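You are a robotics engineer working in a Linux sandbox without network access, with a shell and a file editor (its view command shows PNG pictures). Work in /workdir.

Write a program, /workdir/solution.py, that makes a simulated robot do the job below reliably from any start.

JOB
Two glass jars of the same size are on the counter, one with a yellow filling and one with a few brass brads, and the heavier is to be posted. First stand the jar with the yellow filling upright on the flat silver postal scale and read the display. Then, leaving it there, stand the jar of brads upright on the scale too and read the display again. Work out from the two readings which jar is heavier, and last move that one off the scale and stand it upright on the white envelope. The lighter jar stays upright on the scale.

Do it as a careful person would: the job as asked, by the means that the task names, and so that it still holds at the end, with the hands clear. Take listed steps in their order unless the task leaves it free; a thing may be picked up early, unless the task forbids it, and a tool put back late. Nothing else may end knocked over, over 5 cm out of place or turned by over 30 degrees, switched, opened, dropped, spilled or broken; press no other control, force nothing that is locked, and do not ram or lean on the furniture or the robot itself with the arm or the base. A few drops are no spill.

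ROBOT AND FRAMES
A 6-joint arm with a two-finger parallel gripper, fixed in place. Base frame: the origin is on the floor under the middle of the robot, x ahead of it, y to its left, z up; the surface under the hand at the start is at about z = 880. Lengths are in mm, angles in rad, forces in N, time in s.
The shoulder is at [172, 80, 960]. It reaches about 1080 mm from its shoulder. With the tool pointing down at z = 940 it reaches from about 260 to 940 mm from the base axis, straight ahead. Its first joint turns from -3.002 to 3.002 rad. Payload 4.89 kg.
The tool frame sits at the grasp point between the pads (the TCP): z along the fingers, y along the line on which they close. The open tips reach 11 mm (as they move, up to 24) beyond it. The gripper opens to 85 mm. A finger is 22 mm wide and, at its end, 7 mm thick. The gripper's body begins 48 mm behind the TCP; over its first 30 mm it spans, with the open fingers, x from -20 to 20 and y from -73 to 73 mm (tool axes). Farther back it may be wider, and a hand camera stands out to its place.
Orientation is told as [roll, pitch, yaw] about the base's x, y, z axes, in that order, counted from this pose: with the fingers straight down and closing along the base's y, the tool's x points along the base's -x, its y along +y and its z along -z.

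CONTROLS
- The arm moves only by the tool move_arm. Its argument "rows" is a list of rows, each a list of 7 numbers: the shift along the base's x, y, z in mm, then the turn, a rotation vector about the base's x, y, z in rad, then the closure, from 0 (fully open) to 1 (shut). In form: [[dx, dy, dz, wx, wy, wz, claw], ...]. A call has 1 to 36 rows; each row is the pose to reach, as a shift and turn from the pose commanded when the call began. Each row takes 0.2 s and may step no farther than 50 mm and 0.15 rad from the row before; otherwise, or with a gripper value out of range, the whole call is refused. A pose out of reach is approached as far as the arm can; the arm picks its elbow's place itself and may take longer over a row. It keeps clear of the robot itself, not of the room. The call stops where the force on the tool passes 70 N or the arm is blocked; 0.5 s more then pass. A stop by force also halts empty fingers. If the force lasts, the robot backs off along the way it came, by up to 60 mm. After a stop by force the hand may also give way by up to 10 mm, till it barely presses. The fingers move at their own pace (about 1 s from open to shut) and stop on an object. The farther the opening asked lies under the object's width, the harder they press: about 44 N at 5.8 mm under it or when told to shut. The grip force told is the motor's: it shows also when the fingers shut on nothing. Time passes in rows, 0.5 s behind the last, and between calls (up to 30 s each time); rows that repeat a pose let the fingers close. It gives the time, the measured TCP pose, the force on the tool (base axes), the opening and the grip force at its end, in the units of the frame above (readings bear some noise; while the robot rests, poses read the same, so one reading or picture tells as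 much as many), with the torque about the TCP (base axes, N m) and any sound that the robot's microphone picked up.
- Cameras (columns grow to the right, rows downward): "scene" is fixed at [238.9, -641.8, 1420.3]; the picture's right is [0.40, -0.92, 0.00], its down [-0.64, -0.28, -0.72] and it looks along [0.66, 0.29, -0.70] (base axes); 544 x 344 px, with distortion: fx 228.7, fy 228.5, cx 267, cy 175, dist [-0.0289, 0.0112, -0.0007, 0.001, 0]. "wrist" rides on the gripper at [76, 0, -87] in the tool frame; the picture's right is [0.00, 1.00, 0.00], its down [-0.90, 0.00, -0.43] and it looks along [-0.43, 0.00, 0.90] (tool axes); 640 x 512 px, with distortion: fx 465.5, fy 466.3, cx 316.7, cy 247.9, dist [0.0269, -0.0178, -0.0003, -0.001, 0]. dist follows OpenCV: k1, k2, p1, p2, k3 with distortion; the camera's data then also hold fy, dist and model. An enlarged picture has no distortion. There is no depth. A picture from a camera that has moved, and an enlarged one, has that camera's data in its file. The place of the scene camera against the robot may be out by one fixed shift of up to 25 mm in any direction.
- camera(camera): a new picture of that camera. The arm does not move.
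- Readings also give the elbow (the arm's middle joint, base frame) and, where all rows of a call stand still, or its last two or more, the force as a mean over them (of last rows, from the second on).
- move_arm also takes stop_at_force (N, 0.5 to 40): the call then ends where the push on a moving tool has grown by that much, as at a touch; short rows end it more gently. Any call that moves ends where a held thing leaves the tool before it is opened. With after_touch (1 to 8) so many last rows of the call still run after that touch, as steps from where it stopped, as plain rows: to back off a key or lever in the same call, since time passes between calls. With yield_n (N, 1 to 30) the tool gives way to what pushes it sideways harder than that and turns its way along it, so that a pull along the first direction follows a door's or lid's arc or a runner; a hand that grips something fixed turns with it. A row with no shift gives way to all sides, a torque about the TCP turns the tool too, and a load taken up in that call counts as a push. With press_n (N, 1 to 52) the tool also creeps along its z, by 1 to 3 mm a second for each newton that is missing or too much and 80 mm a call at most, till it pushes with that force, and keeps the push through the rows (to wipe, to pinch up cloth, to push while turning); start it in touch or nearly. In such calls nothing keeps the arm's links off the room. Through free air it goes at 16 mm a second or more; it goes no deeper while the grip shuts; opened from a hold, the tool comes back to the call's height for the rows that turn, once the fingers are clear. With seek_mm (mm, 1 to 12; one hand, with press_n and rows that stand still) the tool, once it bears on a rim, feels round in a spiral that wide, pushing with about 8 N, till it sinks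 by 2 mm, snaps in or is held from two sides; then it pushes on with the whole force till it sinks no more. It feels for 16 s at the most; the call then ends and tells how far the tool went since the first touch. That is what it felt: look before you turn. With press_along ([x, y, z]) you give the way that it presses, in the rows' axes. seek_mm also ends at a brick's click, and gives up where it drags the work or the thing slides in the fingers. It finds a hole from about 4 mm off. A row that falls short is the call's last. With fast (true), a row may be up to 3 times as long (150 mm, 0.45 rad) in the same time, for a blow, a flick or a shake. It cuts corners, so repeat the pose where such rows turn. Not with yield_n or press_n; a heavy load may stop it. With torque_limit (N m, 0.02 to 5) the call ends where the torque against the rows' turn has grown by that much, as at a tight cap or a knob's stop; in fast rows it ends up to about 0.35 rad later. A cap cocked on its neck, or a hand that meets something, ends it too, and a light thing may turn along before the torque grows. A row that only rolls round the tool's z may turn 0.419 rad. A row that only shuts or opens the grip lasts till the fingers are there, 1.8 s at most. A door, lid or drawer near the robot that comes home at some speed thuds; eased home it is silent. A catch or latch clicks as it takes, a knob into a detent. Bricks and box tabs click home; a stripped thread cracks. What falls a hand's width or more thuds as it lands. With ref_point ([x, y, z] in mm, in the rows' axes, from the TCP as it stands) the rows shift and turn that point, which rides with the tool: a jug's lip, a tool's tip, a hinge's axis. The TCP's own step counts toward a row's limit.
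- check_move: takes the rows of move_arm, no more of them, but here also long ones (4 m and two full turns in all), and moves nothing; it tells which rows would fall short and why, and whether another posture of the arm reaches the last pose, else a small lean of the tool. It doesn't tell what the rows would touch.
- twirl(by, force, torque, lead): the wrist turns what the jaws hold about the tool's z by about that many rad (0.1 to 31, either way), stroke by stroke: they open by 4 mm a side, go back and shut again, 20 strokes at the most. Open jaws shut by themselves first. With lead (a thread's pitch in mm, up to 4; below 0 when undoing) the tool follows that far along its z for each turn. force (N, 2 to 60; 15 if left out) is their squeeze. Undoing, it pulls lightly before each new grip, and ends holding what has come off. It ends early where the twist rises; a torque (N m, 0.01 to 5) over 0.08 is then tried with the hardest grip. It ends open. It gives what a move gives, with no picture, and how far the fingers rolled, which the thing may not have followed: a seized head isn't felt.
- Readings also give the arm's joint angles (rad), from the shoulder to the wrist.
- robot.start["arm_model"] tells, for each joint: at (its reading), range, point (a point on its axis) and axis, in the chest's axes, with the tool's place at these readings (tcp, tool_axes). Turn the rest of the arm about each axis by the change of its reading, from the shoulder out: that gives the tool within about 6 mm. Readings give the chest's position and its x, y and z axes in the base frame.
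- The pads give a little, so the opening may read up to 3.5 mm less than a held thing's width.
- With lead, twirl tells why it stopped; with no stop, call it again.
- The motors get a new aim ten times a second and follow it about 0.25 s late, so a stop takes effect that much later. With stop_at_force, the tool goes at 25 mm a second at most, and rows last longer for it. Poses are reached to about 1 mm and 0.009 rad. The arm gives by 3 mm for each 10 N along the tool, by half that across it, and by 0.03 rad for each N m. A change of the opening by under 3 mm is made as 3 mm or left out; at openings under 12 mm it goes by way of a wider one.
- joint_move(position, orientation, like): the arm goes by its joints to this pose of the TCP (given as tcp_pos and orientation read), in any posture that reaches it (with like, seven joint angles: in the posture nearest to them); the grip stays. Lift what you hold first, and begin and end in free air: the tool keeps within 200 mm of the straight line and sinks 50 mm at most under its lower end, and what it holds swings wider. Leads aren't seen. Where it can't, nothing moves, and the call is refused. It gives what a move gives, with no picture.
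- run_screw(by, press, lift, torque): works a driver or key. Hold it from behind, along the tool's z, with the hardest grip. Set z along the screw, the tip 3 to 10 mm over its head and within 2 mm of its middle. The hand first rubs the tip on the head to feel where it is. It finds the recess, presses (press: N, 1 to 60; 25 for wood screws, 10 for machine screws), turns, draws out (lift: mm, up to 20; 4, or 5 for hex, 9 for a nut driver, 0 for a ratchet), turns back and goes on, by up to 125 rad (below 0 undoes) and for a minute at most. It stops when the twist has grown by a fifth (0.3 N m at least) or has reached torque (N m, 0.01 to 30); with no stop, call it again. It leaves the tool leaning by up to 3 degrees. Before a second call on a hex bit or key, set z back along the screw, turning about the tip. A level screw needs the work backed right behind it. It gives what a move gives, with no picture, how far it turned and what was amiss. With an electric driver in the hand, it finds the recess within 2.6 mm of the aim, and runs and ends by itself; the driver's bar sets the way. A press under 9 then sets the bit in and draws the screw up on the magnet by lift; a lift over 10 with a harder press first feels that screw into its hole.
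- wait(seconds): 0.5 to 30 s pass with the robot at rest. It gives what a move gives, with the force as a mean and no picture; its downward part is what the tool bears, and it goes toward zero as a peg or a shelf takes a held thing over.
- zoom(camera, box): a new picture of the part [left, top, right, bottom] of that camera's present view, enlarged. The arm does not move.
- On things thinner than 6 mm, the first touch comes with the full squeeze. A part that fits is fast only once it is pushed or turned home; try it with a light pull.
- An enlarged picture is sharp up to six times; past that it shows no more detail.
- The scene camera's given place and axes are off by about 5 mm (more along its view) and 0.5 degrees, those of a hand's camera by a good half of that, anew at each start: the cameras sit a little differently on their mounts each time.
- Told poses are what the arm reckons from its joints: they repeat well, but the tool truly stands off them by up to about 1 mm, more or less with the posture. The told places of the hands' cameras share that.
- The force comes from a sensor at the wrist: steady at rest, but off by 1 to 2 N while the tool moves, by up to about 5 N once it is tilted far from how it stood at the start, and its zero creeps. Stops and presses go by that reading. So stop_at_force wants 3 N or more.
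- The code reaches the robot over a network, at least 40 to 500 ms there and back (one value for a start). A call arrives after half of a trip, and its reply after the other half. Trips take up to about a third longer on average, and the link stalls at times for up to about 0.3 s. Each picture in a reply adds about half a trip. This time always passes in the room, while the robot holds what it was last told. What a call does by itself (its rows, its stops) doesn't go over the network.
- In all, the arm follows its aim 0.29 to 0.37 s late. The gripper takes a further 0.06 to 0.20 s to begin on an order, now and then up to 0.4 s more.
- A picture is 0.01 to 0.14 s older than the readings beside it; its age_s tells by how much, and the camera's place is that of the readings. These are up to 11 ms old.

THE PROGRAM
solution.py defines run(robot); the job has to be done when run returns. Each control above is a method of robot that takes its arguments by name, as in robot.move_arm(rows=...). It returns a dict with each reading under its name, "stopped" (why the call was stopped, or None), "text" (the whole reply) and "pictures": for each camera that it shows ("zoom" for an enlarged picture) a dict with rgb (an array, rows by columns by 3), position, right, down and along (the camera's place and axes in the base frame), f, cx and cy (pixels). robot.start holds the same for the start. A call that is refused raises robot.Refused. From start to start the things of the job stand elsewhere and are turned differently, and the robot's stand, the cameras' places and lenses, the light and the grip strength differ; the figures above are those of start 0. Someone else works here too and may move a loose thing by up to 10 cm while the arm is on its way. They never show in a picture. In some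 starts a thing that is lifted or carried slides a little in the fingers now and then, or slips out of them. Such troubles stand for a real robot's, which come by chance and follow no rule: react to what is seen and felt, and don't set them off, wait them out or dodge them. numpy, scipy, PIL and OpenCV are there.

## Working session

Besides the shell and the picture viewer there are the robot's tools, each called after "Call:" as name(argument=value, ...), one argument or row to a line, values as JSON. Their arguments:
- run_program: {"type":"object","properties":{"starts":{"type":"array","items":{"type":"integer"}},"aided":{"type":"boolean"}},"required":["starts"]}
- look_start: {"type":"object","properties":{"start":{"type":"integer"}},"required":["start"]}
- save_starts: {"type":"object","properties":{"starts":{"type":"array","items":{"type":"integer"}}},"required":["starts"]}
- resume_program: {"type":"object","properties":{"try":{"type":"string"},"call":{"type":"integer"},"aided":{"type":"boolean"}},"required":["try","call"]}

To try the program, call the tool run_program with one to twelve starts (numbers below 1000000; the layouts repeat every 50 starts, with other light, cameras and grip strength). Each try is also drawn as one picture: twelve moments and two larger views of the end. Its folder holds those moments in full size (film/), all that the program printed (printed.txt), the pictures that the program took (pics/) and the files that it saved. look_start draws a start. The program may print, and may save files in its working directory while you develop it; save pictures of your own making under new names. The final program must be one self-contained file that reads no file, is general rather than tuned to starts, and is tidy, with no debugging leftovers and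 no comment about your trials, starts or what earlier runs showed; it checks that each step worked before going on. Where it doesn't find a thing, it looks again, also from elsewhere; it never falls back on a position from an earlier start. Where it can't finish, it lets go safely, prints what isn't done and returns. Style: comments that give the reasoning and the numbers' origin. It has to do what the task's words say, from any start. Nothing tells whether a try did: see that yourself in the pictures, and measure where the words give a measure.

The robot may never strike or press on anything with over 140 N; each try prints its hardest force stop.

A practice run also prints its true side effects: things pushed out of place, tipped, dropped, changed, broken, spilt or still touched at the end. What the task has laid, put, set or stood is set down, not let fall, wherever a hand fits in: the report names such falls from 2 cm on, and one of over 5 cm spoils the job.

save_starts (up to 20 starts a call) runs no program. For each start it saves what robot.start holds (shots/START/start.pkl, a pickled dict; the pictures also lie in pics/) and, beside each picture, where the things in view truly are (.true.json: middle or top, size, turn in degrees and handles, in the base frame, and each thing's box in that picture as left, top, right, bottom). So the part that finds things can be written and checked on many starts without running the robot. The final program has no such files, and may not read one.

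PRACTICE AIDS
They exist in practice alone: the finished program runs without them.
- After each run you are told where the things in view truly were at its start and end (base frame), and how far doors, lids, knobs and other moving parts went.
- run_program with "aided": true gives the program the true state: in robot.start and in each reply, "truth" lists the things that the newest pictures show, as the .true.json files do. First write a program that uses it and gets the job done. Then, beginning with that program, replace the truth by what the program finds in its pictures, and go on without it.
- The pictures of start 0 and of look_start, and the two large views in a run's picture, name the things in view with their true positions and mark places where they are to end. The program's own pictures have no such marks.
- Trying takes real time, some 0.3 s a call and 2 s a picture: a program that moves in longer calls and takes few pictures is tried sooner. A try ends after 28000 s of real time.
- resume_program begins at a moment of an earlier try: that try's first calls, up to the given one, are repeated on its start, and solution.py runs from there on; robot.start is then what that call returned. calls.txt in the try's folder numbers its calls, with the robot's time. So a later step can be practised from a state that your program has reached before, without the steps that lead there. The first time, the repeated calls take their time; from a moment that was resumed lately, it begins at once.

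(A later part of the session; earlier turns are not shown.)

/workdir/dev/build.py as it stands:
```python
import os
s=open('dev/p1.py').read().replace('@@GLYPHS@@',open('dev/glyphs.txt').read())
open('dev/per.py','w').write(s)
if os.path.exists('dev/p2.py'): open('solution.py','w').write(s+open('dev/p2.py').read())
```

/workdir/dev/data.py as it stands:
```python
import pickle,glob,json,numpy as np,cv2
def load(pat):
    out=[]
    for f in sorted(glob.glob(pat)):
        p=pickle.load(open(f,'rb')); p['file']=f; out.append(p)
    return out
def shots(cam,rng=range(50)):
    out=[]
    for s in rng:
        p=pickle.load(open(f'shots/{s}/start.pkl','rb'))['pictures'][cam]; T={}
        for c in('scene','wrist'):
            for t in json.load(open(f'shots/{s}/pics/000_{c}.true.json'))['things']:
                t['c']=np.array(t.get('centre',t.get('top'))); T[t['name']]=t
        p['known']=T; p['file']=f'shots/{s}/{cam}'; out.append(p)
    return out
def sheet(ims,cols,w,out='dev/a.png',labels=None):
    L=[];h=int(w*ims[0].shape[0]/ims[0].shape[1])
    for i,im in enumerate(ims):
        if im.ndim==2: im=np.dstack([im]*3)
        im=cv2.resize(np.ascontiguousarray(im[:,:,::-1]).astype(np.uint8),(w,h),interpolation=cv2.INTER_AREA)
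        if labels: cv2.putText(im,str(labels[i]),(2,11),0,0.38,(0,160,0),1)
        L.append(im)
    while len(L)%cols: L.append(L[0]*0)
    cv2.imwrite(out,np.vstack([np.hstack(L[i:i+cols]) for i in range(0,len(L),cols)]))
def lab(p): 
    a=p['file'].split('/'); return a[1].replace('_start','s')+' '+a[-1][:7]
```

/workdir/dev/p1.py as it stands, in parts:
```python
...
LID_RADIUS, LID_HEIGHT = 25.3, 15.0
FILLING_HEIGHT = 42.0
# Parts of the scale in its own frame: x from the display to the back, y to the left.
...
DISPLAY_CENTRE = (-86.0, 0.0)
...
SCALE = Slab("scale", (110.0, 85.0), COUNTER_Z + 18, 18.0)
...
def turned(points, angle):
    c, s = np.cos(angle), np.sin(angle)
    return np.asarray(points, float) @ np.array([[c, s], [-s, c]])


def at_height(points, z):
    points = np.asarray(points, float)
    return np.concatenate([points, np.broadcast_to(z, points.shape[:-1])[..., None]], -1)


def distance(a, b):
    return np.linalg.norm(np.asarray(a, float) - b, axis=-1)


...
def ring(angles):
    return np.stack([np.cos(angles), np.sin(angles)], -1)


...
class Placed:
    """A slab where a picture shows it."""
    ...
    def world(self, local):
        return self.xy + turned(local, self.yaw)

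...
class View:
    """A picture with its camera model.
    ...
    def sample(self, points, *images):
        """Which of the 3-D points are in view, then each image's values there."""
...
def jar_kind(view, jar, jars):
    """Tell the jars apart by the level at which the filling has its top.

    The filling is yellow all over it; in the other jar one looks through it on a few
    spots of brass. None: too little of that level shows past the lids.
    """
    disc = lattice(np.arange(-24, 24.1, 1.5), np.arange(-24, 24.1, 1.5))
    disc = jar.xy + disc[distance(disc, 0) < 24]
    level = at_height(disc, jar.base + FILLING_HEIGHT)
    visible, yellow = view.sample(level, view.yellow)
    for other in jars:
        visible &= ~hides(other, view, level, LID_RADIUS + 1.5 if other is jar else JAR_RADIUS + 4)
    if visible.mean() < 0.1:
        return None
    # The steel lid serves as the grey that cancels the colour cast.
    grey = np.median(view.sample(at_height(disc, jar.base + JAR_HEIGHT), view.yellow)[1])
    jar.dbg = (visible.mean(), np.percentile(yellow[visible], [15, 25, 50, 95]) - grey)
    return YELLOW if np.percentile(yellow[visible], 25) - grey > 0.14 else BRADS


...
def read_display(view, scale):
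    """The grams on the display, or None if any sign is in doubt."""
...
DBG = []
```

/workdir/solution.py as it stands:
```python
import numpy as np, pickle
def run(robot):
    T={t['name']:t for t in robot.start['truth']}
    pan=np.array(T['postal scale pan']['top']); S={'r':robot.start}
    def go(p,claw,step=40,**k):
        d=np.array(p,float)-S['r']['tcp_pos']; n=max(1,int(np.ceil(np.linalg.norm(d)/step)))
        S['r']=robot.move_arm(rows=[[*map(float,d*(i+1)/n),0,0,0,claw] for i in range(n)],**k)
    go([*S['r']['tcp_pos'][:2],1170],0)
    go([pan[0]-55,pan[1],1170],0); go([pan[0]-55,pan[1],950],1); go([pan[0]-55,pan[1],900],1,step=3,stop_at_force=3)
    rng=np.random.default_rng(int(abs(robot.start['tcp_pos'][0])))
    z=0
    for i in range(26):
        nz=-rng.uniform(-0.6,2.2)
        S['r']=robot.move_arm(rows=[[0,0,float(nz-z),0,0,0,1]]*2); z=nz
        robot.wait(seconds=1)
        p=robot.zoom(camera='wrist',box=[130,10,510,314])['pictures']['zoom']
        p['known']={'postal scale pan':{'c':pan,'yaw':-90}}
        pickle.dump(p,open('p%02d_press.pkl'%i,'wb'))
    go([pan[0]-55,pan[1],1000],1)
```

```bash
cd /workdir; cat dev/glyphs.txt; nproc; cat > dev/t_read.py <<'E'
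import sys,time; sys.path.insert(0,'dev')
from data import *; import per; from per import *
from multiprocessing import Pool
LAB=[266,266,266,87,264,265,535,535,301,72,183,203,266,509,152,263,263,264,531,531,531,347,82,141,268,232,290,270,270,326,480,271,501,322,486,269,114,141,267,302,269,267,267,266,267,531,314,66,479,106,293,486]
def one(p):
    cv2.setNumThreads(1)
    v=View(p); K=p['known']
    sc=K['postal scale pan']; sy=np.radians(sc['yaw']+90); st=Placed(SCALE,sc['c'][:2]-turned([18,0],sy),sy)
    if not v.sample(at_height(st.world(np.array(DISPLAY_CENTRE)+[[-14,-34],[14,34],[14,-34],[-14,34]]),SCALE.top))[0].all(): return p['file'],'out',[],0
    per.DBG.clear(); t=time.time(); r=read_display(v,st)
    return p['file'],r,list(per.DBG),time.time()-t
if __name__=='__main__':
    P=load('runs/009*/p*_press.pkl')
    for (f,r,d,t),l in zip(Pool(2).map(one,P),LAB): print(f[5:],l,r,'' if l==r else 'XXXX',[tuple(map(float,np.round(x,2))) for x in d],round(t,2))
E
python dev/build.py; python dev/t_read.py | cut -c1-170
```

```text
|     .     |           |    ..     |    ..     |           |     ...   |
|  +*##*+.  |   +**+.   | .+*###*.  | .+*##**.  |     +*#+  |.***####*+.|
| +######*  | .+###*    |.*######*. |.*######*. |    .*##+  |.*######*+.|
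|.*#**+*#*. |.*####*    |+*#*++*##+.|+##*++*##+.|    +###+  |.**+.....  |
|.##+  .##+.|.+++*#*    |+*+.  .##*.|+**.  .##*.|   +**##+  |.**.       |
|+##.  .##*.|    +#*    |      +##*.|      +##+.|  .**++#+  |.**+....   |
|+##.  .*#*.|   .+#*.   |     .+#*+.|   ..+*#*. | .+++ +#+  |.*#*###*+  |
|+##.  .*#*+|   .+#*.   |    .*##+  |  .+*##*.  | +*+  +#+  |.*######*+ |
|+##.  .*#*.|   .+#*.   |   .*##*.  |  .+*###+  |.**.  +#*  |.++...+##*.|
|+##.  .*#*.|   .+#*.   |  .*##+.   |    ..*##+.|+**. .*#*  |      .*#*.|
|+##.  .##*.|   .+#*.   | .+**+.    |      .*#*.|*##***####+|      .*##.|
|.*#+  .##+.|   .+#*.   | +**+      |+**.  .*#*+|**########+|.++   .*#*+|
| *#*++*#*. |  .+*#*... |.***+.++.. |+##*+.+##*.| .....*#*..|+##++.+##*+|
| +######*  |.*#######*+|+*#######*.|.*######*+.|      +#*  |.*######*. |
|  +*##*+.  |.*#****##*+|+****###**.| .*####*.  |     .+*+  | .**##**.  |
|    ...    |  ..   ..  |    .....  |   ....    |           |   ....    |
|           |           |           |           |           |           |
|           |           |           |           |           |           |
|           |           |           |           |           |           |
|           |           |           |           |           |           |
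|     ..    |  ...      |    ..     |    ..     |           |
|  .*###*+  |+*######**.| .+*###*+  | .+*##*+.  |           |
| +*#####*. |*########*+|.*######*. |.*######*. |           |
| *##*+*##+.|..++++*##*.|.##*+.+##*.|+##*++*##+ |           |
|.*#+   ..  |      +#*. |+##+  .##*+|+##.  .##*.| .+***+++*.|
|.##.       |     +*#*  |.##+  .##*+|*##.  .*#*.|.*########+|
|+##++***.  |    .*#*+  | *##*+*#*..|+##.  .*#*.|.##*+.+###+|
|+#######*. |    +##+   | .*#####+  |+##*+.+##*.|+##+  .*##+|
|+##*+.+##*.|   .*#*.   | +##**##*..|.*#######*.|*##.   +*#+|
|+##.  .*#*+|   +##*    |+##+  .##*+| .*##**##*.|*##.   +*#+|
|+#*.  .*#*+|  .*#*+    |*#*.   *##+|   .. .**+.|*##.   +*#+|
|.*#+  .*#*+|  .*#*.    |*#*.   *##+| ..   .##+.|+##+   *##+|
| *#*+.+##+.|  .##+.    |+##+. .*#*.|.*#*++*#*. |.*#*+.+*##+|
| +######*. |  +##+     |.*###*##*+ |.*######*  | *########+|
|  .*###*.  |  .**.     | .+*###*+  | .**##*+.  | .+**+++**+|
|    ...    |           |   ....    |   ...     |       +**+|
|           |           |           |           |.+*+. .***.|
|           |           |           |           |.*##***#*+ |
|           |           |           |           | .+*##**+  |
|           |           |           |           |     .     |
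2
009_start7/p00_press.pkl 266 266  [(1.9299999475479126, 0.9700000286102295, 0.10000000149011612), (1.9299999475479126, 0.9700000286102295, 0.10999999940395355), (1.929999
009_start7/p01_press.pkl 266 266  [(1.9299999475479126, 0.9599999785423279, 0.10000000149011612), (1.9299999475479126, 0.9700000286102295, 0.10999999940395355), (1.929999
009_start7/p02_press.pkl 266 266  [(1.9299999475479126, 0.9700000286102295, 0.10000000149011612), (1.9299999475479126, 0.9700000286102295, 0.10999999940395355), (1.929999
009_start7/p03_press.pkl 87 87  [(1.9299999475479126, 0.9800000190734863, 0.25999999046325684), (1.9299999475479126, 0.949999988079071, 0.10000000149011612), (1.0, 1.1499
009_start7/p04_press.pkl 264 264  [(1.9299999475479126, 0.9700000286102295, 0.47999998927116394), (1.9299999475479126, 0.9700000286102295, 0.10999999940395355), (1.929999
009_start7/p05_press.pkl 265 265  [(1.940000057220459, 0.9700000286102295, 0.12999999523162842), (1.940000057220459, 0.9700000286102295, 0.11999999731779099), (1.94000005
009_start7/p06_press.pkl 535 535  [(1.940000057220459, 0.9700000286102295, 0.12999999523162842), (1.940000057220459, 0.9800000190734863, 0.15000000596046448), (1.94000005
009_start7/p07_press.pkl 535 535  [(1.940000057220459, 0.9700000286102295, 0.12999999523162842), (1.940000057220459, 0.9800000190734863, 0.15000000596046448), (1.94000005
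009_start7/p08_press.pkl 301 301  [(1.940000057220459, 0.9800000190734863, 0.3700000047683716), (1.940000057220459, 0.9700000286102295, 0.15000000596046448), (1.940000057
009_start7/p09_press.pkl 72 72  [(1.9199999570846558, 0.9700000286102295, 0.23000000417232513), (1.9199999570846558, 0.9599999785423279, 0.23000000417232513), (1.0, 0.879
009_start7/p10_press.pkl 183 183  [(1.940000057220459, 0.9700000286102295, 0.15000000596046448), (1.940000057220459, 0.9700000286102295, 0.10999999940395355), (1.94000005
009_start7/p11_press.pkl 203 203  [(1.9500000476837158, 0.9800000190734863, 0.15000000596046448), (1.9500000476837158, 0.9700000286102295, 0.15000000596046448), (1.950000
009_start7/p12_press.pkl 266 266  [(1.9299999475479126, 0.9700000286102295, 0.10000000149011612), (1.9299999475479126, 0.9700000286102295, 0.10999999940395355), (1.929999
009_start7/p13_press.pkl 509 509  [(1.9299999475479126, 0.9599999785423279, 0.15000000596046448), (1.9299999475479126, 0.9599999785423279, 0.12999999523162842), (1.929999
009_start7/p14_press.pkl 152 152  [(1.940000057220459, 0.9700000286102295, 0.20999999344348907), (1.940000057220459, 0.9700000286102295, 0.14000000059604645), (1.94000005
009_start7/p15_press.pkl 263 263  [(1.940000057220459, 0.9800000190734863, 0.15000000596046448), (1.940000057220459, 0.9700000286102295, 0.10999999940395355), (1.94000005
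009_start7/p16_press.pkl 263 263  [(1.940000057220459, 0.9700000286102295, 0.15000000596046448), (1.940000057220459, 0.9700000286102295, 0.10999999940395355), (1.94000005
009_start7/p17_press.pkl 264 264  [(1.9299999475479126, 0.9700000286102295, 0.4699999988079071), (1.9299999475479126, 0.9700000286102295, 0.11999999731779099), (1.9299999
009_start7/p18_press.pkl 531 531  [(1.940000057220459, 0.9700000286102295, 0.33000001311302185), (1.940000057220459, 0.9800000190734863, 0.15000000596046448), (1.94000005
009_start7/p19_press.pkl 531 531  [(1.940000057220459, 0.9700000286102295, 0.33000001311302185), (1.940000057220459, 0.9800000190734863, 0.15000000596046448), (1.94000005
009_start7/p20_press.pkl 531 531  [(1.940000057220459, 0.9700000286102295, 0.33000001311302185), (1.940000057220459, 0.9800000190734863, 0.15000000596046448), (1.94000005
009_start7/p21_press.pkl 347 347  [(1.940000057220459, 0.9700000286102295, 0.25999999046325684), (1.940000057220459, 0.9700000286102295, 0.49000000953674316), (1.94000005
009_start7/p22_press.pkl 82 82  [(1.9199999570846558, 0.9700000286102295, 0.23000000417232513), (1.9199999570846558, 0.949999988079071, 0.09000000357627869), (1.0, 1.0399
009_start7/p23_press.pkl 141 141  [(1.940000057220459, 0.9700000286102295, 0.3400000035762787), (1.940000057220459, 0.9800000190734863, 0.49000000953674316), (1.940000057
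009_start7/p24_press.pkl 268 268  [(1.9299999475479126, 0.9599999785423279, 0.10999999940395355), (1.9299999475479126, 0.9700000286102295, 0.10999999940395355), (1.929999
009_start7/p25_press.pkl 232 232  [(1.940000057220459, 0.9700000286102295, 0.20999999344348907), (1.940000057220459, 0.9800000190734863, 0.1599999964237213), (1.940000057
009_start8/p00_press.pkl 290 290  [(1.909999966621399, 0.949999988079071, 0.12999999523162842), (1.909999966621399, 0.949999988079071, 0.1599999964237213), (1.90999996662
009_start8/p01_press.pkl 270 270  [(1.940000057220459, 0.9800000190734863, 0.15000000596046448), (1.940000057220459, 0.9700000286102295, 0.25999999046325684), (1.94000005
009_start8/p02_press.pkl 270 270  [(1.940000057220459, 0.9800000190734863, 0.15000000596046448), (1.940000057220459, 0.9700000286102295, 0.25999999046325684), (1.94000005
009_start8/p03_press.pkl 326 326  [(1.9299999475479126, 0.9800000190734863, 0.10999999940395355), (1.9299999475479126, 0.9700000286102295, 0.20999999344348907), (1.929999
009_start8/p04_press.pkl 480 480  [(1.940000057220459, 0.9800000190734863, 0.15000000596046448), (1.940000057220459, 0.9800000190734863, 0.11999999731779099), (1.94000005
009_start8/p05_press.pkl 271 271  [(1.940000057220459, 0.9800000190734863, 0.30000001192092896), (1.940000057220459, 0.9800000190734863, 0.25999999046325684), (1.94000005
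009_start8/p06_press.pkl 501 501  [(1.940000057220459, 0.9700000286102295, 0.3199999928474426), (1.940000057220459, 0.9700000286102295, 0.12999999523162842), (1.940000057
009_start8/p07_press.pkl 322 322  [(1.9299999475479126, 0.9700000286102295, 0.20999999344348907), (1.9299999475479126, 0.9700000286102295, 0.20999999344348907), (1.929999
009_start8/p08_press.pkl 486 486  [(1.9299999475479126, 0.9700000286102295, 0.10000000149011612), (1.9299999475479126, 0.9800000190734863, 0.12999999523162842), (1.929999
009_start8/p09_press.pkl 269 269  [(1.9299999475479126, 0.9700000286102295, 0.14000000059604645), (1.9299999475479126, 0.9700000286102295, 0.10000000149011612), (1.929999
009_start8/p10_press.pkl 114 114  [(1.9299999475479126, 0.9700000286102295, 0.4699999988079071), (1.9299999475479126, 0.9700000286102295, 0.30000001192092896), (1.9299999
009_start8/p11_press.pkl 141 141  [(1.940000057220459, 0.9800000190734863, 0.3100000023841858), (1.940000057220459, 0.9800000190734863, 0.4699999988079071), (1.9400000572
009_start8/p12_press.pkl 267 267  [(1.9299999475479126, 0.9800000190734863, 0.25999999046325684), (1.9299999475479126, 0.9700000286102295, 0.10999999940395355), (1.929999
009_start8/p13_press.pkl 302 302  [(1.9299999475479126, 0.9700000286102295, 0.20999999344348907), (1.9299999475479126, 0.9700000286102295, 0.14000000059604645), (1.929999
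009_start8/p14_press.pkl 269 269  [(1.9299999475479126, 0.9700000286102295, 0.15000000596046448), (1.9299999475479126, 0.9700000286102295, 0.10999999940395355), (1.929999
009_start8/p15_press.pkl 267 267  [(1.9299999475479126, 0.9800000190734863, 0.25999999046325684), (1.9299999475479126, 0.9700000286102295, 0.10000000149011612), (1.929999
009_start8/p16_press.pkl 267 267  [(1.9299999475479126, 0.9800000190734863, 0.25999999046325684), (1.9299999475479126, 0.9700000286102295, 0.10999999940395355), (1.929999
009_start8/p17_press.pkl 266 266  [(1.9199999570846558, 0.9700000286102295, 0.09000000357627869), (1.9199999570846558, 0.9700000286102295, 0.10999999940395355), (1.919999
009_start8/p18_press.pkl 267 267  [(1.9299999475479126, 0.9800000190734863, 0.25999999046325684), (1.9299999475479126, 0.9700000286102295, 0.10999999940395355), (1.929999
009_start8/p19_press.pkl 531 531  [(1.940000057220459, 0.9800000190734863, 0.30000001192092896), (1.940000057220459, 0.9800000190734863, 0.15000000596046448), (1.94000005
009_start8/p20_press.pkl 314 314  [(1.9299999475479126, 0.9700000286102295, 0.4699999988079071), (1.9299999475479126, 0.9700000286102295, 0.3100000023841858), (1.92999994
009_start8/p21_press.pkl 66 66  [(1.9299999475479126, 0.9700000286102295, 0.10000000149011612), (1.9299999475479126, 0.9300000071525574, 0.07000000029802322), (1.0, 0.810
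009_start8/p22_press.pkl 479 479  [(1.9299999475479126, 0.9700000286102295, 0.14000000059604645), (1.9299999475479126, 0.9700000286102295, 0.25999999046325684), (1.929999
009_start8/p23_press.pkl 106 106  [(1.909999966621399, 0.949999988079071, 0.07000000029802322), (1.909999966621399, 0.9399999976158142, 0.11999999731779099), (1.909999966
009_start8/p24_press.pkl 293 293  [(1.940000057220459, 0.9800000190734863, 0.15000000596046448), (1.940000057220459, 0.9700000286102295, 0.15000000596046448), (1.94000005
009_start8/p25_press.pkl 486 486  [(1.9299999475479126, 0.9800000190734863, 0.10999999940395355), (1.9299999475479126, 0.9700000286102295, 0.12999999523162842), (1.929999
```

```bash
cd /workdir; cat > dev/t_read2.py <<'E'
from t_read import *
if __name__=='__main__':
    P=load('runs/00[78]*/p*_zoom.pkl')+load('runs/00[78]*/p*_read.pkl')+load('runs/00[78]*/p*_read2.pkl')+shots('wrist')
    for (f,r,d,t) in Pool(2).map(one,P):
        if r!='out': print(f[5:],r,' '.join('/'.join('%.2f'%v for v in x) for x in d),round(t,1))
E
python dev/t_read2.py | cut -c1-150
```

```text
008_start4/p12_zoom.pkl 170 1.95/0.99/0.15 1.95/0.97/0.26 1.95/0.97/0.31 1.00/0.94/0.90/0.02 0.2
007_start0/p11_read.pkl 170 1.90/0.97/0.15 1.90/0.96/0.24 1.90/0.95/0.32 1.00/0.88/0.78/0.01 0.2
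007_start0/p66_read.pkl 347 1.90/0.97/0.26 1.90/0.94/0.46 1.90/0.95/0.15 1.00/0.72/0.91/0.01 0.2
007_start1/p11_read.pkl 170 1.95/0.99/0.16 1.95/0.98/0.26 1.95/0.97/0.32 1.00/0.95/0.90/0.01 0.2
007_start1/p29_read.pkl 347 1.95/0.98/0.25 1.95/0.96/0.47 1.95/0.98/0.15 1.00/0.99/1.17/0.01 0.1
007_start2/p11_read.pkl 170 1.95/0.98/0.16 1.95/0.98/0.26 1.95/0.98/0.36 1.00/0.96/0.87/0.01 0.2
007_start2/p44_read.pkl 347 1.95/0.98/0.26 1.95/0.96/0.47 1.95/0.97/0.15 1.00/1.00/1.16/0.02 0.2
007_start3/p11_read.pkl 170 1.96/0.98/0.16 1.96/0.98/0.25 1.96/0.98/0.35 1.00/0.96/0.90/0.01 0.2
007_start3/p33_read.pkl 347 1.95/0.98/0.26 1.95/0.96/0.45 1.95/0.97/0.14 1.00/1.02/1.22/0.02 0.2
008_start0/p15_read.pkl 170 1.90/0.97/0.14 1.90/0.95/0.24 1.90/0.95/0.35 1.00/0.88/0.77/0.01 0.2
008_start0/p25_read.pkl 347 1.91/0.97/0.25 1.91/0.95/0.47 1.91/0.96/0.16 1.00/0.75/0.88/0.01 0.2
008_start1/p11_read.pkl 170 1.95/0.98/0.15 1.95/0.98/0.25 1.95/0.97/0.30 1.00/0.95/0.94/0.01 0.2
008_start1/p25_read.pkl 347 1.96/0.98/0.26 1.96/0.96/0.48 1.96/0.97/0.15 1.00/0.99/1.16/0.01 0.2
008_start2/p19_read.pkl 170 1.96/0.99/0.16 1.96/0.98/0.26 1.96/0.97/0.33 1.00/0.94/0.88/0.01 0.2
008_start2/p33_read.pkl 347 1.95/0.98/0.25 1.95/0.96/0.48 1.95/0.97/0.14 1.00/1.00/1.15/0.01 0.2
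008_start4/p11_read.pkl 170 1.95/0.98/0.16 1.95/0.98/0.26 1.95/0.97/0.33 1.00/0.93/0.90/0.01 0.2
008_start4/p21_read.pkl 347 1.95/0.98/0.26 1.95/0.97/0.48 1.95/0.98/0.15 1.00/1.00/1.16/0.01 0.2
008_start5/p11_read.pkl 170 1.95/0.98/0.15 1.95/0.98/0.26 1.95/0.98/0.33 1.00/0.95/0.91/0.00 0.2
008_start5/p21_read.pkl 347 1.96/0.98/0.26 1.96/0.97/0.46 1.96/0.98/0.16 1.00/0.97/1.15/0.00 0.2
008_start6/p11_read.pkl 170 1.95/0.98/0.14 1.95/0.98/0.25 1.95/0.97/0.33 1.00/0.95/0.93/0.01 0.2
008_start6/p21_read.pkl 347 1.95/0.98/0.26 1.95/0.97/0.48 1.95/0.98/0.15 1.00/1.04/1.19/0.01 0.2
007_start0/p13_read2.pkl 170 1.95/0.98/0.15 1.95/0.97/0.25 1.95/0.98/0.36 1.00/0.93/0.90/0.00 0.2
007_start0/p68_read2.pkl 347 1.95/0.98/0.26 1.95/0.96/0.48 1.95/0.97/0.15 1.00/0.99/1.15/0.01 0.2
007_start1/p13_read2.pkl 170 1.94/0.97/0.14 1.94/0.98/0.26 1.94/0.98/0.30 1.00/0.90/0.89/0.04 0.2
007_start1/p31_read2.pkl 347 1.95/0.98/0.26 1.95/0.97/0.48 1.95/0.98/0.14 1.00/1.03/1.12/0.03 0.1
007_start2/p13_read2.pkl 170 1.96/0.98/0.15 1.96/0.98/0.26 1.96/0.97/0.33 1.00/0.88/0.81/0.01 0.2
007_start2/p46_read2.pkl 347 1.95/0.98/0.26 1.95/0.97/0.49 1.95/0.98/0.15 1.00/0.95/1.00/0.01 0.1
007_start3/p13_read2.pkl 170 1.95/0.98/0.16 1.95/0.98/0.26 1.95/0.97/0.33 1.00/0.87/0.80/0.01 0.2
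007_start3/p35_read2.pkl 347 1.95/0.98/0.26 1.95/0.97/0.49 1.95/0.98/0.15 1.00/0.97/1.02/0.01 0.2
008_start0/p17_read2.pkl 170 1.94/0.98/0.15 1.94/0.97/0.25 1.94/0.97/0.35 1.00/0.93/0.91/0.00 0.2
008_start0/p27_read2.pkl 347 1.95/0.98/0.26 1.95/0.96/0.49 1.95/0.98/0.16 1.00/0.99/1.15/0.01 0.2
008_start1/p13_read2.pkl 170 1.95/0.98/0.15 1.95/0.98/0.26 1.95/0.98/0.33 1.00/0.93/0.86/0.04 0.2
008_start1/p27_read2.pkl 347 1.95/0.98/0.25 1.95/0.97/0.48 1.95/0.98/0.15 1.00/1.02/1.10/0.04 0.2
008_start2/p21_read2.pkl 170 1.96/0.98/0.16 1.96/0.98/0.25 1.96/0.97/0.33 1.00/0.87/0.79/0.01 0.1
008_start2/p35_read2.pkl 347 1.95/0.98/0.26 1.95/0.97/0.49 1.95/0.98/0.15 1.00/0.96/1.01/0.01 0.2
008_start4/p13_read2.pkl 170 1.95/0.98/0.16 1.95/0.98/0.26 1.95/0.97/0.32 1.00/0.92/0.87/0.02 0.2
008_start4/p23_read2.pkl 347 1.95/0.98/0.26 1.95/0.97/0.47 1.95/0.98/0.15 1.00/1.07/1.14/0.02 0.2
008_start5/p13_read2.pkl 170 1.95/0.98/0.16 1.95/0.98/0.26 1.95/0.97/0.32 1.00/0.86/0.77/0.00 0.2
008_start5/p23_read2.pkl 347 1.95/0.98/0.26 1.95/0.97/0.46 1.95/0.97/0.15 1.00/0.97/1.00/0.00 0.2
008_start6/p13_read2.pkl 170 1.95/0.98/0.15 1.95/0.98/0.25 1.95/0.98/0.34 1.00/0.96/0.86/0.01 0.2
008_start6/p23_read2.pkl 347 1.94/0.97/0.25 1.94/0.97/0.49 1.94/0.97/0.15 1.00/1.09/1.11/0.01 0.1
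/0/wrist 0 1.91/0.97/0.15 1.00/0.02 0.2
/1/wrist 0 1.93/0.98/0.15 1.00/0.01 0.2
/4/wrist 0 1.86/0.95/0.18 1.00/0.01 0.2
/11/wrist 0 1.85/0.94/0.15 1.00/0.02 0.2
/12/wrist 0 1.90/0.97/0.16 1.00/0.03 0.2
/13/wrist None 0.82/0.58/0.38 0.2
/14/wrist None 1.76/0.81/0.02 0.2
/15/wrist None 0.88/0.46/0.18 0.2
/16/wrist 0 1.89/0.96/0.16 1.00/0.01 0.2
/19/wrist 0 1.87/0.96/0.15 1.00/0.01 0.2
/20/wrist 0 1.93/0.98/0.16 1.00/0.01 0.2
/23/wrist 0 1.92/0.96/0.15 1.00/0.02 0.2
/24/wrist 0 1.93/0.98/0.16 1.00/0.02 0.2
/28/wrist 0 1.91/0.97/0.16 1.00/0.01 0.2
/29/wrist 0 1.93/0.97/0.15 1.00/0.01 0.1
/30/wrist None 0.95/0.56/0.19 0.1
/32/wrist 0 1.87/0.95/0.15 1.00/0.02 0.2
/34/wrist 0 1.91/0.97/0.17 1.00/0.04 0.1
/35/wrist 0 1.92/0.97/0.15 1.00/0.01 0.1
/36/wrist 0 1.90/0.96/0.14 1.00/0.04 0.2
/37/wrist 0 1.93/0.97/0.16 1.00/0.01 0.1
/41/wrist None 1.02/0.48/0.09 0.2
/43/wrist 0 1.89/0.96/0.14 1.00/0.05 0.2
/46/wrist None 1.06/0.57/0.02 0.2
/49/wrist 0 1.92/0.97/0.16 1.00/0.02 0.2
```

```bash
cd /workdir; sed -i 's/^FILLING_HEIGHT = 42.0/FILLING_HEIGHT = 39.0/; s/- grey > 0.14 else/- grey > 0.1 else/' dev/p1.py; python dev/build.py; cat > dev/t_hand0.py <<'E'
import sys; sys.path.insert(0,'dev')
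from data import *; from per import *
P=[]
for t in ('held','carry','slip'): P+=load(f'runs/008_start[1-6]/p*_{t}.pkl')
P.sort(key=lambda p:p['file'])
rows=[]
for p in P:
    K=p['known']; tcp=np.array(p['tcp'])
    k=min(('bell jar','brad jar'),key=lambda k:distance(K[k]['c'][:2],tcp[:2]))
    p['rel']=K[k]['c']-tcp; p['k']=k
    rows.append(p)
sel=[p for p in rows if abs(p['rel'][2]+10.5)>2 or abs(p['rel'][0])>2][:9]+rows[::30][:3]
print(len(rows))
for p in sel: print(p['file'],p['k'],p['rel'].round(1),p['gap'],p['known'][p['k']].get('tilt'))
sheet([p['rgb'] for p in sel],4,400,labels=[lab(p)+' '+str(p['rel'].round(0)) for p in sel])
E
python dev/t_hand0.py; cat dev/ev.py
```

```text
80
runs/008_start1/p17_slip.pkl brad jar [ -4.5   0.2 -18.5] 59.6 0
runs/008_start1/p31_slip.pkl brad jar [  0.3   0.2 -20. ] 59.6 0
runs/008_start2/p06_carry.pkl bell jar [ -1.1   0.  -18.5] 59.7 0
runs/008_start2/p07_slip.pkl bell jar [ -2.2  -0.5 -37.8] 52.3 0
runs/008_start2/p13_slip.pkl bell jar [ -3.3  -1.1 -18.6] 59.7 0
runs/008_start2/p25_slip.pkl brad jar [ -5.5  -0.5 -18.6] 59.7 0
runs/008_start4/p29_carry.pkl brad jar [  0.8  -0.2 -13.2] 59.6 0
runs/008_start4/p30_carry.pkl brad jar [  0.8  -0.2 -13.4] 59.6 0
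runs/008_start6/p19_carry.pkl brad jar [ -0.4  -0.7 -13.6] 59.5 0
runs/008_start1/p05_held.pkl bell jar [ -0.4   0.  -10.6] 59.6 0
runs/008_start2/p29_carry.pkl brad jar [  0.   -0.5 -10.9] 59.7 0
runs/008_start5/p19_carry.pkl brad jar [ -1.2   0.4 -11.3] 59.5 0
import sys,re
for d in sys.argv[1:]:
    print('==',d); prev=None; pl=''
    for l in open(d+'/log.txt'):
        l=l.replace('array','').replace('stopped in','').strip()
        m=re.search(r"rel', \(\[(.*?)\]\), (\S+)\)",l)
        rel=[float(x) for x in m.group(1).split(',')] if m else None
        tag=l.split()[0]
        ev='MOVED' in l or 'left' in l or not l.endswith('[]') or ('row' in l and tag not in('lower',))
        if rel and prev and tag!='open' and max(abs(a-b) for a,b in zip(rel,prev))>2.2: ev=True
        if m and float(m.group(2))>0: ev=True
        if ev: print('   .',pl[:150]); print('   >',l[:200])
        prev=rel if tag!='open' else None; pl=l
```

View /workdir/dev/a.png

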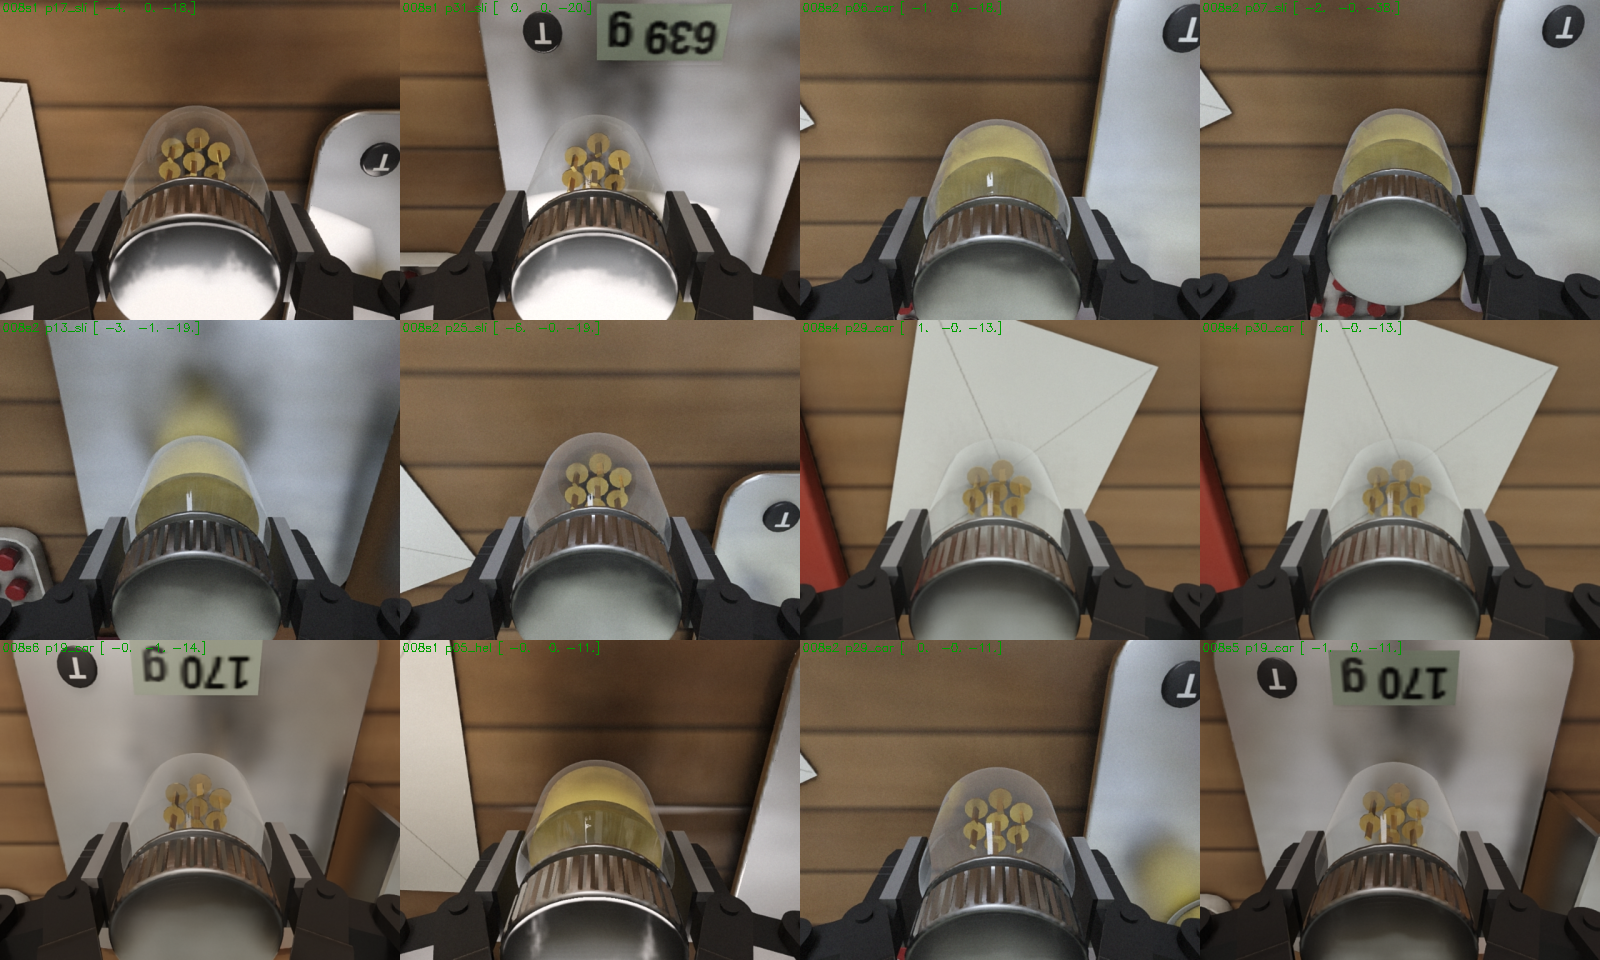

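```bash
cd /workdir; cat > dev/t_hand.py <<'E'
import sys; sys.path.insert(0,'dev')
from data import *; from per import *
def knurl(view,tcp):
    toward=np.arctan2(*(view.position-tcp)[1::-1])
    heights=np.arange(-25,50,0.5)
    side=tcp[:2]+LID_RADIUS*ring(toward+np.linspace(-0.7,0.7,100))
    _,light=view.sample(at_height(np.broadcast_to(side,(len(heights),100,2)),tcp[2]+heights[:,None]),view.light)
    light=ndimage.gaussian_filter1d(light,2,axis=0)
    r=np.median(np.abs(light-ndimage.gaussian_filter1d(light,3,axis=1)),axis=1)
    band=ndimage.uniform_filter1d(np.sqrt(r),20)
    return heights[band.argmax()],band.max()**2,np.median(r),light
if __name__=='__main__':
  P=[]
  for t in ('held','carry','slip'): P+=load(f'runs/008_start[0-6]/p*_{t}.pkl')
  P.sort(key=lambda p:p['file']); ims=[];last=None
  for p in P:
    K=p['known']; tcp=np.array(p['tcp'])
    k=min(('bell jar','brad jar'),key=lambda k:distance(K[k]['c'][:2],tcp[:2]))
    rel=K[k]['c']-tcp
    h,m,med,l=knurl(View(p),tcp)
    print(p['file'][9:-4],k[:4],rel.round(1),K[k]['tilt'],'|',h,round(m,3),round(med,3),'res',round(h-rel[2],1))
E
python dev/t_hand.py | awk '{printf "%s%s", $0, (NR%2?"   ||  ":"\n")}' | cut -c1-190
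```

```text
start0/p05_held bell [ -0.5  -0.6 -10.5] 0 | 24.5 0.044 0.011 res 35.0   ||  start0/p06_slip bell [ -0.6  -0.5 -19.5] 0 | 14.0 0.052 0.009 res 33.5
start0/p09_held bell [ -0.1  -0.1 -10.9] 0 | 21.5 0.046 0.011 res 32.4   ||  start0/p105_held brad [ -1.2   3.1 -30.1] 95 | -9.5 0.083 0.026 res 20.6
start0/p106_slip brad [ -0.6   3.  -29.6] 94 | -9.5 0.087 0.047 res 20.1   ||  start0/p10_carry bell [ -0.5  -0.7 -11.5] 0 | 21.5 0.045 0.011 res 33.0
start0/p112_held brad [ -1.2   2.6 -30.1] 95 | -5.5 0.077 0.031 res 24.6   ||  start0/p113_slip brad [ -0.7   2.7 -29.6] 95 | -10.0 0.074 0.044 res 19.6
start0/p119_held brad [ -0.6   3.2 -30. ] 96 | -4.5 0.07 0.033 res 25.5   ||  start0/p11_carry bell [ -0.2  -0.6 -10.8] 0 | 23.0 0.04 0.012 res 33.8
start0/p120_slip brad [ -0.6   3.3 -29.9] 95 | -10.5 0.067 0.041 res 19.4   ||  start0/p126_held brad [ -0.3   3.2 -29.8] 95 | -4.5 0.06 0.031 res 25.3
start0/p127_slip brad [ -0.8   3.4 -29.6] 95 | -12.5 0.082 0.023 res 17.1   ||  start0/p12_carry bell [ -0.8  -0.3 -13. ] 0 | 18.5 0.028 0.011 res 31.5
start0/p133_held brad [ -0.4   2.6 -29.4] 95 | -10.0 0.079 0.035 res 19.4   ||  start0/p134_slip brad [ -0.2   3.1 -29.6] 95 | -12.5 0.064 0.029 res 17.1
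start0/p13_carry bell [ -0.8  -0.7 -12.7] 0 | 22.5 0.052 0.011 res 35.2   ||  start0/p140_held brad [ -0.5   3.1 -29.5] 95 | -4.5 0.053 0.039 res 25.0
start0/p20_held brad [ -0.2   0.  -11. ] 0 | -16.0 0.076 0.041 res -5.0   ||  start0/p21_carry brad [ -0.6  -0.5 -11.1] 0 | -15.5 0.105 0.038 res -4.4
start0/p22_carry brad [ -0.5  -0.4 -11.1] 0 | -16.5 0.084 0.033 res -5.4   ||  start0/p23_carry brad [  0.5  -0.3 -11. ] 0 | 3.5 0.054 0.022 res 14.5
start0/p30_held brad [  0.1  -0.2 -11.2] 0 | 3.0 0.057 0.022 res 14.2   ||  start0/p31_slip brad [ -1.1  -0.2 -19.7] 0 | -25.0 0.106 0.033 res -5.3
start0/p35_held brad [ -0.8   3.1 -29.8] 95 | 49.5 0.114 0.025 res 79.3   ||  start0/p36_slip brad [ -1.3   3.5 -30.2] 95 | 43.0 0.067 0.031 res 73.2
start0/p42_held brad [ -0.3   3.2 -29.7] 95 | -10.0 0.067 0.03 res 19.7   ||  start0/p43_slip brad [ -0.5   3.5 -30. ] 95 | 41.5 0.067 0.029 res 71.5
start0/p49_held brad [ -0.8   2.8 -30.5] 95 | -9.5 0.07 0.029 res 21.0   ||  start0/p50_slip brad [ -0.4   2.8 -30.1] 95 | 41.5 0.067 0.029 res 71.6
start0/p56_held brad [ -0.3   2.9 -30.3] 96 | -9.0 0.071 0.03 res 21.3   ||  start0/p57_slip brad [ -0.7   3.9 -29.9] 96 | -12.5 0.057 0.032 res 17.4
start0/p63_held brad [ -0.3   3.4 -30.4] 95 | -13.5 0.075 0.029 res 16.9   ||  start0/p64_slip brad [ -0.3   3.3 -29.7] 96 | -11.5 0.056 0.038 res 18.2
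start0/p70_held brad [ -0.5   2.7 -29.7] 95 | -9.5 0.069 0.028 res 20.2   ||  start0/p71_slip brad [ -1.    3.8 -29.8] 96 | -8.5 0.066 0.03 res 21.3
start0/p77_held brad [ -0.8   2.8 -30.2] 95 | -9.5 0.087 0.024 res 20.7   ||  start0/p78_slip brad [ -0.2   3.8 -29.6] 96 | -12.5 0.071 0.028 res 17.1
start0/p84_held brad [ -1.2   3.3 -29.9] 95 | -9.0 0.076 0.024 res 20.9   ||  start0/p85_slip brad [ -0.8   3.5 -30.5] 96 | -10.5 0.075 0.028 res 20.0
start0/p91_held brad [ -1.    2.8 -30.3] 95 | -9.5 0.082 0.024 res 20.8   ||  start0/p92_slip brad [ -0.5   3.4 -30.1] 95 | -10.0 0.093 0.026 res 20.1
start0/p98_held brad [ -0.4   3.  -30.3] 95 | -10.0 0.082 0.025 res 20.3   ||  start0/p99_slip brad [ -0.4   2.6 -30.3] 95 | -11.5 0.087 0.029 res 18.8
start1/p05_held bell [ -0.4   0.  -10.6] 0 | 24.5 0.112 0.017 res 35.1   ||  start1/p06_carry bell [ -0.1  -0.3 -10.1] 0 | 23.5 0.095 0.015 res 33.6
start1/p07_carry bell [ -0.1   0.8 -10.1] 0 | 24.5 0.107 0.017 res 34.6   ||  start1/p08_carry bell [-0.1  0.2 -9.9] 0 | 23.0 0.085 0.014 res 32.9
start1/p09_carry bell [ -0.1   0.  -10.7] 0 | 23.5 0.096 0.017 res 34.2   ||  start1/p16_held brad [ -0.4   0.2 -10.5] 0 | 25.0 0.052 0.028 res 35.5
start1/p17_slip brad [ -4.5   0.2 -18.5] 0 | -22.0 0.063 0.03 res -3.5   ||  start1/p20_held brad [ -0.2   0.  -10.6] 0 | 25.0 0.08 0.043 res 35.6
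start1/p21_carry brad [  0.1   0.1 -10.1] 0 | 24.0 0.093 0.047 res 34.1   ||  start1/p22_carry brad [ 0.4  0.4 -9.5] 0 | 25.0 0.106 0.047 res 34.5
start1/p23_carry brad [ -0.2  -0.3 -10.6] 0 | 25.5 0.081 0.029 res 36.1   ||  start1/p30_held brad [  0.   -0.1 -10.5] 0 | 24.5 0.08 0.029 res 35.0
start1/p31_slip brad [  0.3   0.2 -20. ] 0 | 14.0 0.071 0.028 res 34.0   ||  start1/p34_held brad [ -0.1   0.3 -10.5] 0 | 23.0 0.079 0.027 res 33.5
start1/p35_carry brad [ -0.5  -0.1 -11. ] 0 | 23.5 0.104 0.043 res 34.5   ||  start1/p36_carry brad [ -0.7   0.6 -10.1] 0 | 23.5 0.088 0.044 res 33.6
start1/p37_carry brad [  0.5   0.2 -10.2] 0 | 26.0 0.08 0.018 res 36.2   ||  start1/p38_carry brad [  0.3   0.2 -10.3] 0 | 26.0 0.079 0.018 res 36.3
start2/p05_held bell [ -0.3  -0.4 -11.2] 0 | 32.0 0.078 0.009 res 43.2   ||  start2/p06_carry bell [ -1.1   0.  -18.5] 0 | 24.0 0.061 0.008 res 42.5
start2/p07_slip bell [ -2.2  -0.5 -37.8] 0 | 5.0 0.053 0.007 res 42.8   ||  start2/p10_held bell [  0.5   0.1 -10.5] 0 | 32.5 0.082 0.009 res 43.0
start2/p11_carry bell [  1.1  -0.6 -10.5] 0 | 32.5 0.091 0.009 res 43.0   ||  start2/p12_carry bell [  0.9  -0.6 -11.5] 0 | 31.5 0.086 0.008 res 43.0
start2/p13_slip bell [ -3.3  -1.1 -18.6] 0 | 18.5 0.077 0.007 res 37.1   ||  start2/p16_held bell [  0.8  -0.9 -10.1] 0 | 33.0 0.093 0.008 res 43.1
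start2/p17_carry bell [  0.   -0.9 -10.7] 0 | 34.0 0.09 0.008 res 44.7   ||  start2/p24_held brad [ -0.3  -0.8 -11.6] 0 | 33.5 0.059 0.021 res 45.1
start2/p25_slip brad [ -5.5  -0.5 -18.6] 0 | 20.0 0.05 0.032 res 38.6   ||  start2/p28_held brad [  0.3  -0.5 -11.4] 0 | 32.5 0.057 0.021 res 43.9
start2/p29_carry brad [  0.   -0.5 -10.9] 0 | 32.0 0.084 0.024 res 42.9   ||  start2/p30_carry brad [ -0.2  -0.4 -10.9] 0 | 32.0 0.087 0.022 res 42.9
start2/p31_carry brad [  0.1   0.2 -11. ] 0 | 32.0 0.085 0.013 res 43.0   ||  start2/p38_held brad [ -0.4  -0.9 -11.1] 0 | 31.0 0.081 0.015 res 42.1
start2/p39_carry brad [ -0.5  -0.3 -10.9] 0 | 31.5 0.087 0.021 res 42.4   ||  start2/p40_carry brad [ -0.3  -0.6 -11.2] 0 | 31.5 0.079 0.023 res 42.7
start2/p41_carry brad [  0.1   0.1 -11.5] 0 | 29.5 0.078 0.013 res 41.0   ||  start2/p42_carry brad [ -0.7  -0.7 -12.2] 0 | 29.5 0.077 0.012 res 41.7
start4/p05_held bell [  0.4   0.5 -10.6] 0 | 23.5 0.053 0.007 res 34.1   ||  start4/p06_carry bell [  0.5   0.5 -11.4] 0 | 23.5 0.05 0.008 res 34.9
start4/p07_carry bell [  0.1   0.7 -10.8] 0 | 26.0 0.052 0.009 res 36.8   ||  start4/p08_carry bell [  0.5   0.1 -10.8] 0 | 24.0 0.052 0.008 res 34.8
start4/p09_carry bell [  0.1   0.8 -11.2] 0 | 26.5 0.059 0.007 res 37.7   ||  start4/p16_held brad [  0.    0.  -11.5] 0 | 27.5 0.035 0.017 res 39.0
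start4/p17_carry brad [  0.5  -0.2 -10.9] 0 | 27.0 0.048 0.018 res 37.9   ||  start4/p18_carry brad [ -0.2   0.7 -11. ] 0 | 23.5 0.046 0.012 res 34.5
start4/p19_carry brad [  0.1   0.6 -10.4] 0 | 27.0 0.054 0.013 res 37.4   ||  start4/p26_held brad [ 0.7  0.7 -9.6] 0 | 29.0 0.051 0.013 res 38.6
start4/p27_carry brad [  1.1   0.6 -10.3] 0 | 28.0 0.05 0.013 res 38.3   ||  start4/p28_carry brad [  1.    0.3 -10.3] 0 | 28.0 0.045 0.018 res 38.3
start4/p29_carry brad [  0.8  -0.2 -13.2] 0 | 23.0 0.079 0.013 res 36.2   ||  start4/p30_carry brad [  0.8  -0.2 -13.4] 0 | 23.0 0.076 0.013 res 36.4
start5/p05_held bell [ -0.4  -0.3 -11. ] 0 | 28.0 0.048 0.009 res 39.0   ||  start5/p06_carry bell [ -0.3   0.2 -10.4] 0 | 29.0 0.062 0.009 res 39.4
start5/p07_carry bell [ -0.5   0.3 -10.3] 0 | 29.5 0.061 0.009 res 39.8   ||  start5/p08_carry bell [  0.   -0.2 -10.2] 0 | 27.5 0.06 0.01 res 37.7
start5/p09_carry bell [  0.3  -0.1 -10.7] 0 | 30.0 0.075 0.009 res 40.7   ||  start5/p16_held brad [ -0.9   0.1 -11.3] 0 | 28.5 0.04 0.029 res 39.8
start5/p17_carry brad [  0.   -0.1 -10.5] 0 | 29.0 0.064 0.03 res 39.5   ||  start5/p18_carry brad [  0.   -0.1 -11.2] 0 | 28.5 0.058 0.023 res 39.7
start5/p19_carry brad [ -1.2   0.4 -11.3] 0 | 27.5 0.069 0.015 res 38.8   ||  start5/p26_held brad [ -0.1  -0.4 -10.6] 0 | 29.5 0.065 0.015 res 40.1
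start5/p27_carry brad [ 0.9 -0.1 -9.8] 0 | 30.0 0.065 0.023 res 39.8   ||  start5/p28_carry brad [  0.5   0.1 -10.8] 0 | 30.0 0.063 0.029 res 40.8
start5/p29_carry brad [  0.7   0.3 -10.8] 0 | 28.5 0.094 0.012 res 39.3   ||  start5/p30_carry brad [  0.7   0.4 -10.7] 0 | 28.5 0.094 0.013 res 39.2
start6/p05_held bell [ 0.3  0.  -9.5] 0 | 22.5 0.057 0.008 res 32.0   ||  start6/p06_carry bell [  1.1  -0.2 -10.2] 0 | 22.5 0.052 0.007 res 32.7
start6/p07_carry bell [  0.4   0.1 -10. ] 0 | 22.5 0.054 0.008 res 32.5   ||  start6/p08_carry bell [ 0.4  0.  -9.7] 0 | 18.5 0.048 0.007 res 28.2
start6/p09_carry bell [ 0.2 -0.3 -9.1] 0 | 23.5 0.057 0.007 res 32.6   ||  start6/p16_held brad [ -0.2   0.5 -11. ] 0 | 21.5 0.039 0.014 res 32.5
start6/p17_carry brad [  0.    0.2 -11. ] 0 | 21.5 0.047 0.017 res 32.5   ||  start6/p18_carry brad [  0.3   0.6 -10.9] 0 | 21.0 0.053 0.013 res 31.9
start6/p19_carry brad [ -0.4  -0.7 -13.6] 0 | 17.5 0.051 0.016 res 31.1   ||  start6/p26_held brad [ -1.1   0.  -10.1] 0 | 20.5 0.052 0.016 res 30.6
start6/p27_carry brad [ -1.   -0.1 -10.5] 0 | 21.0 0.049 0.011 res 31.5   ||  start6/p28_carry brad [-0.8 -0.2 -9.9] 0 | 21.5 0.048 0.015 res 31.4
start6/p29_carry brad [ -0.5  -0.1 -10.4] 0 | 17.0 0.065 0.018 res 27.4   ||  start6/p30_carry brad [-0.5 -0.5 -9.6] 0 | 17.0 0.066 0.016 res 26.6
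```

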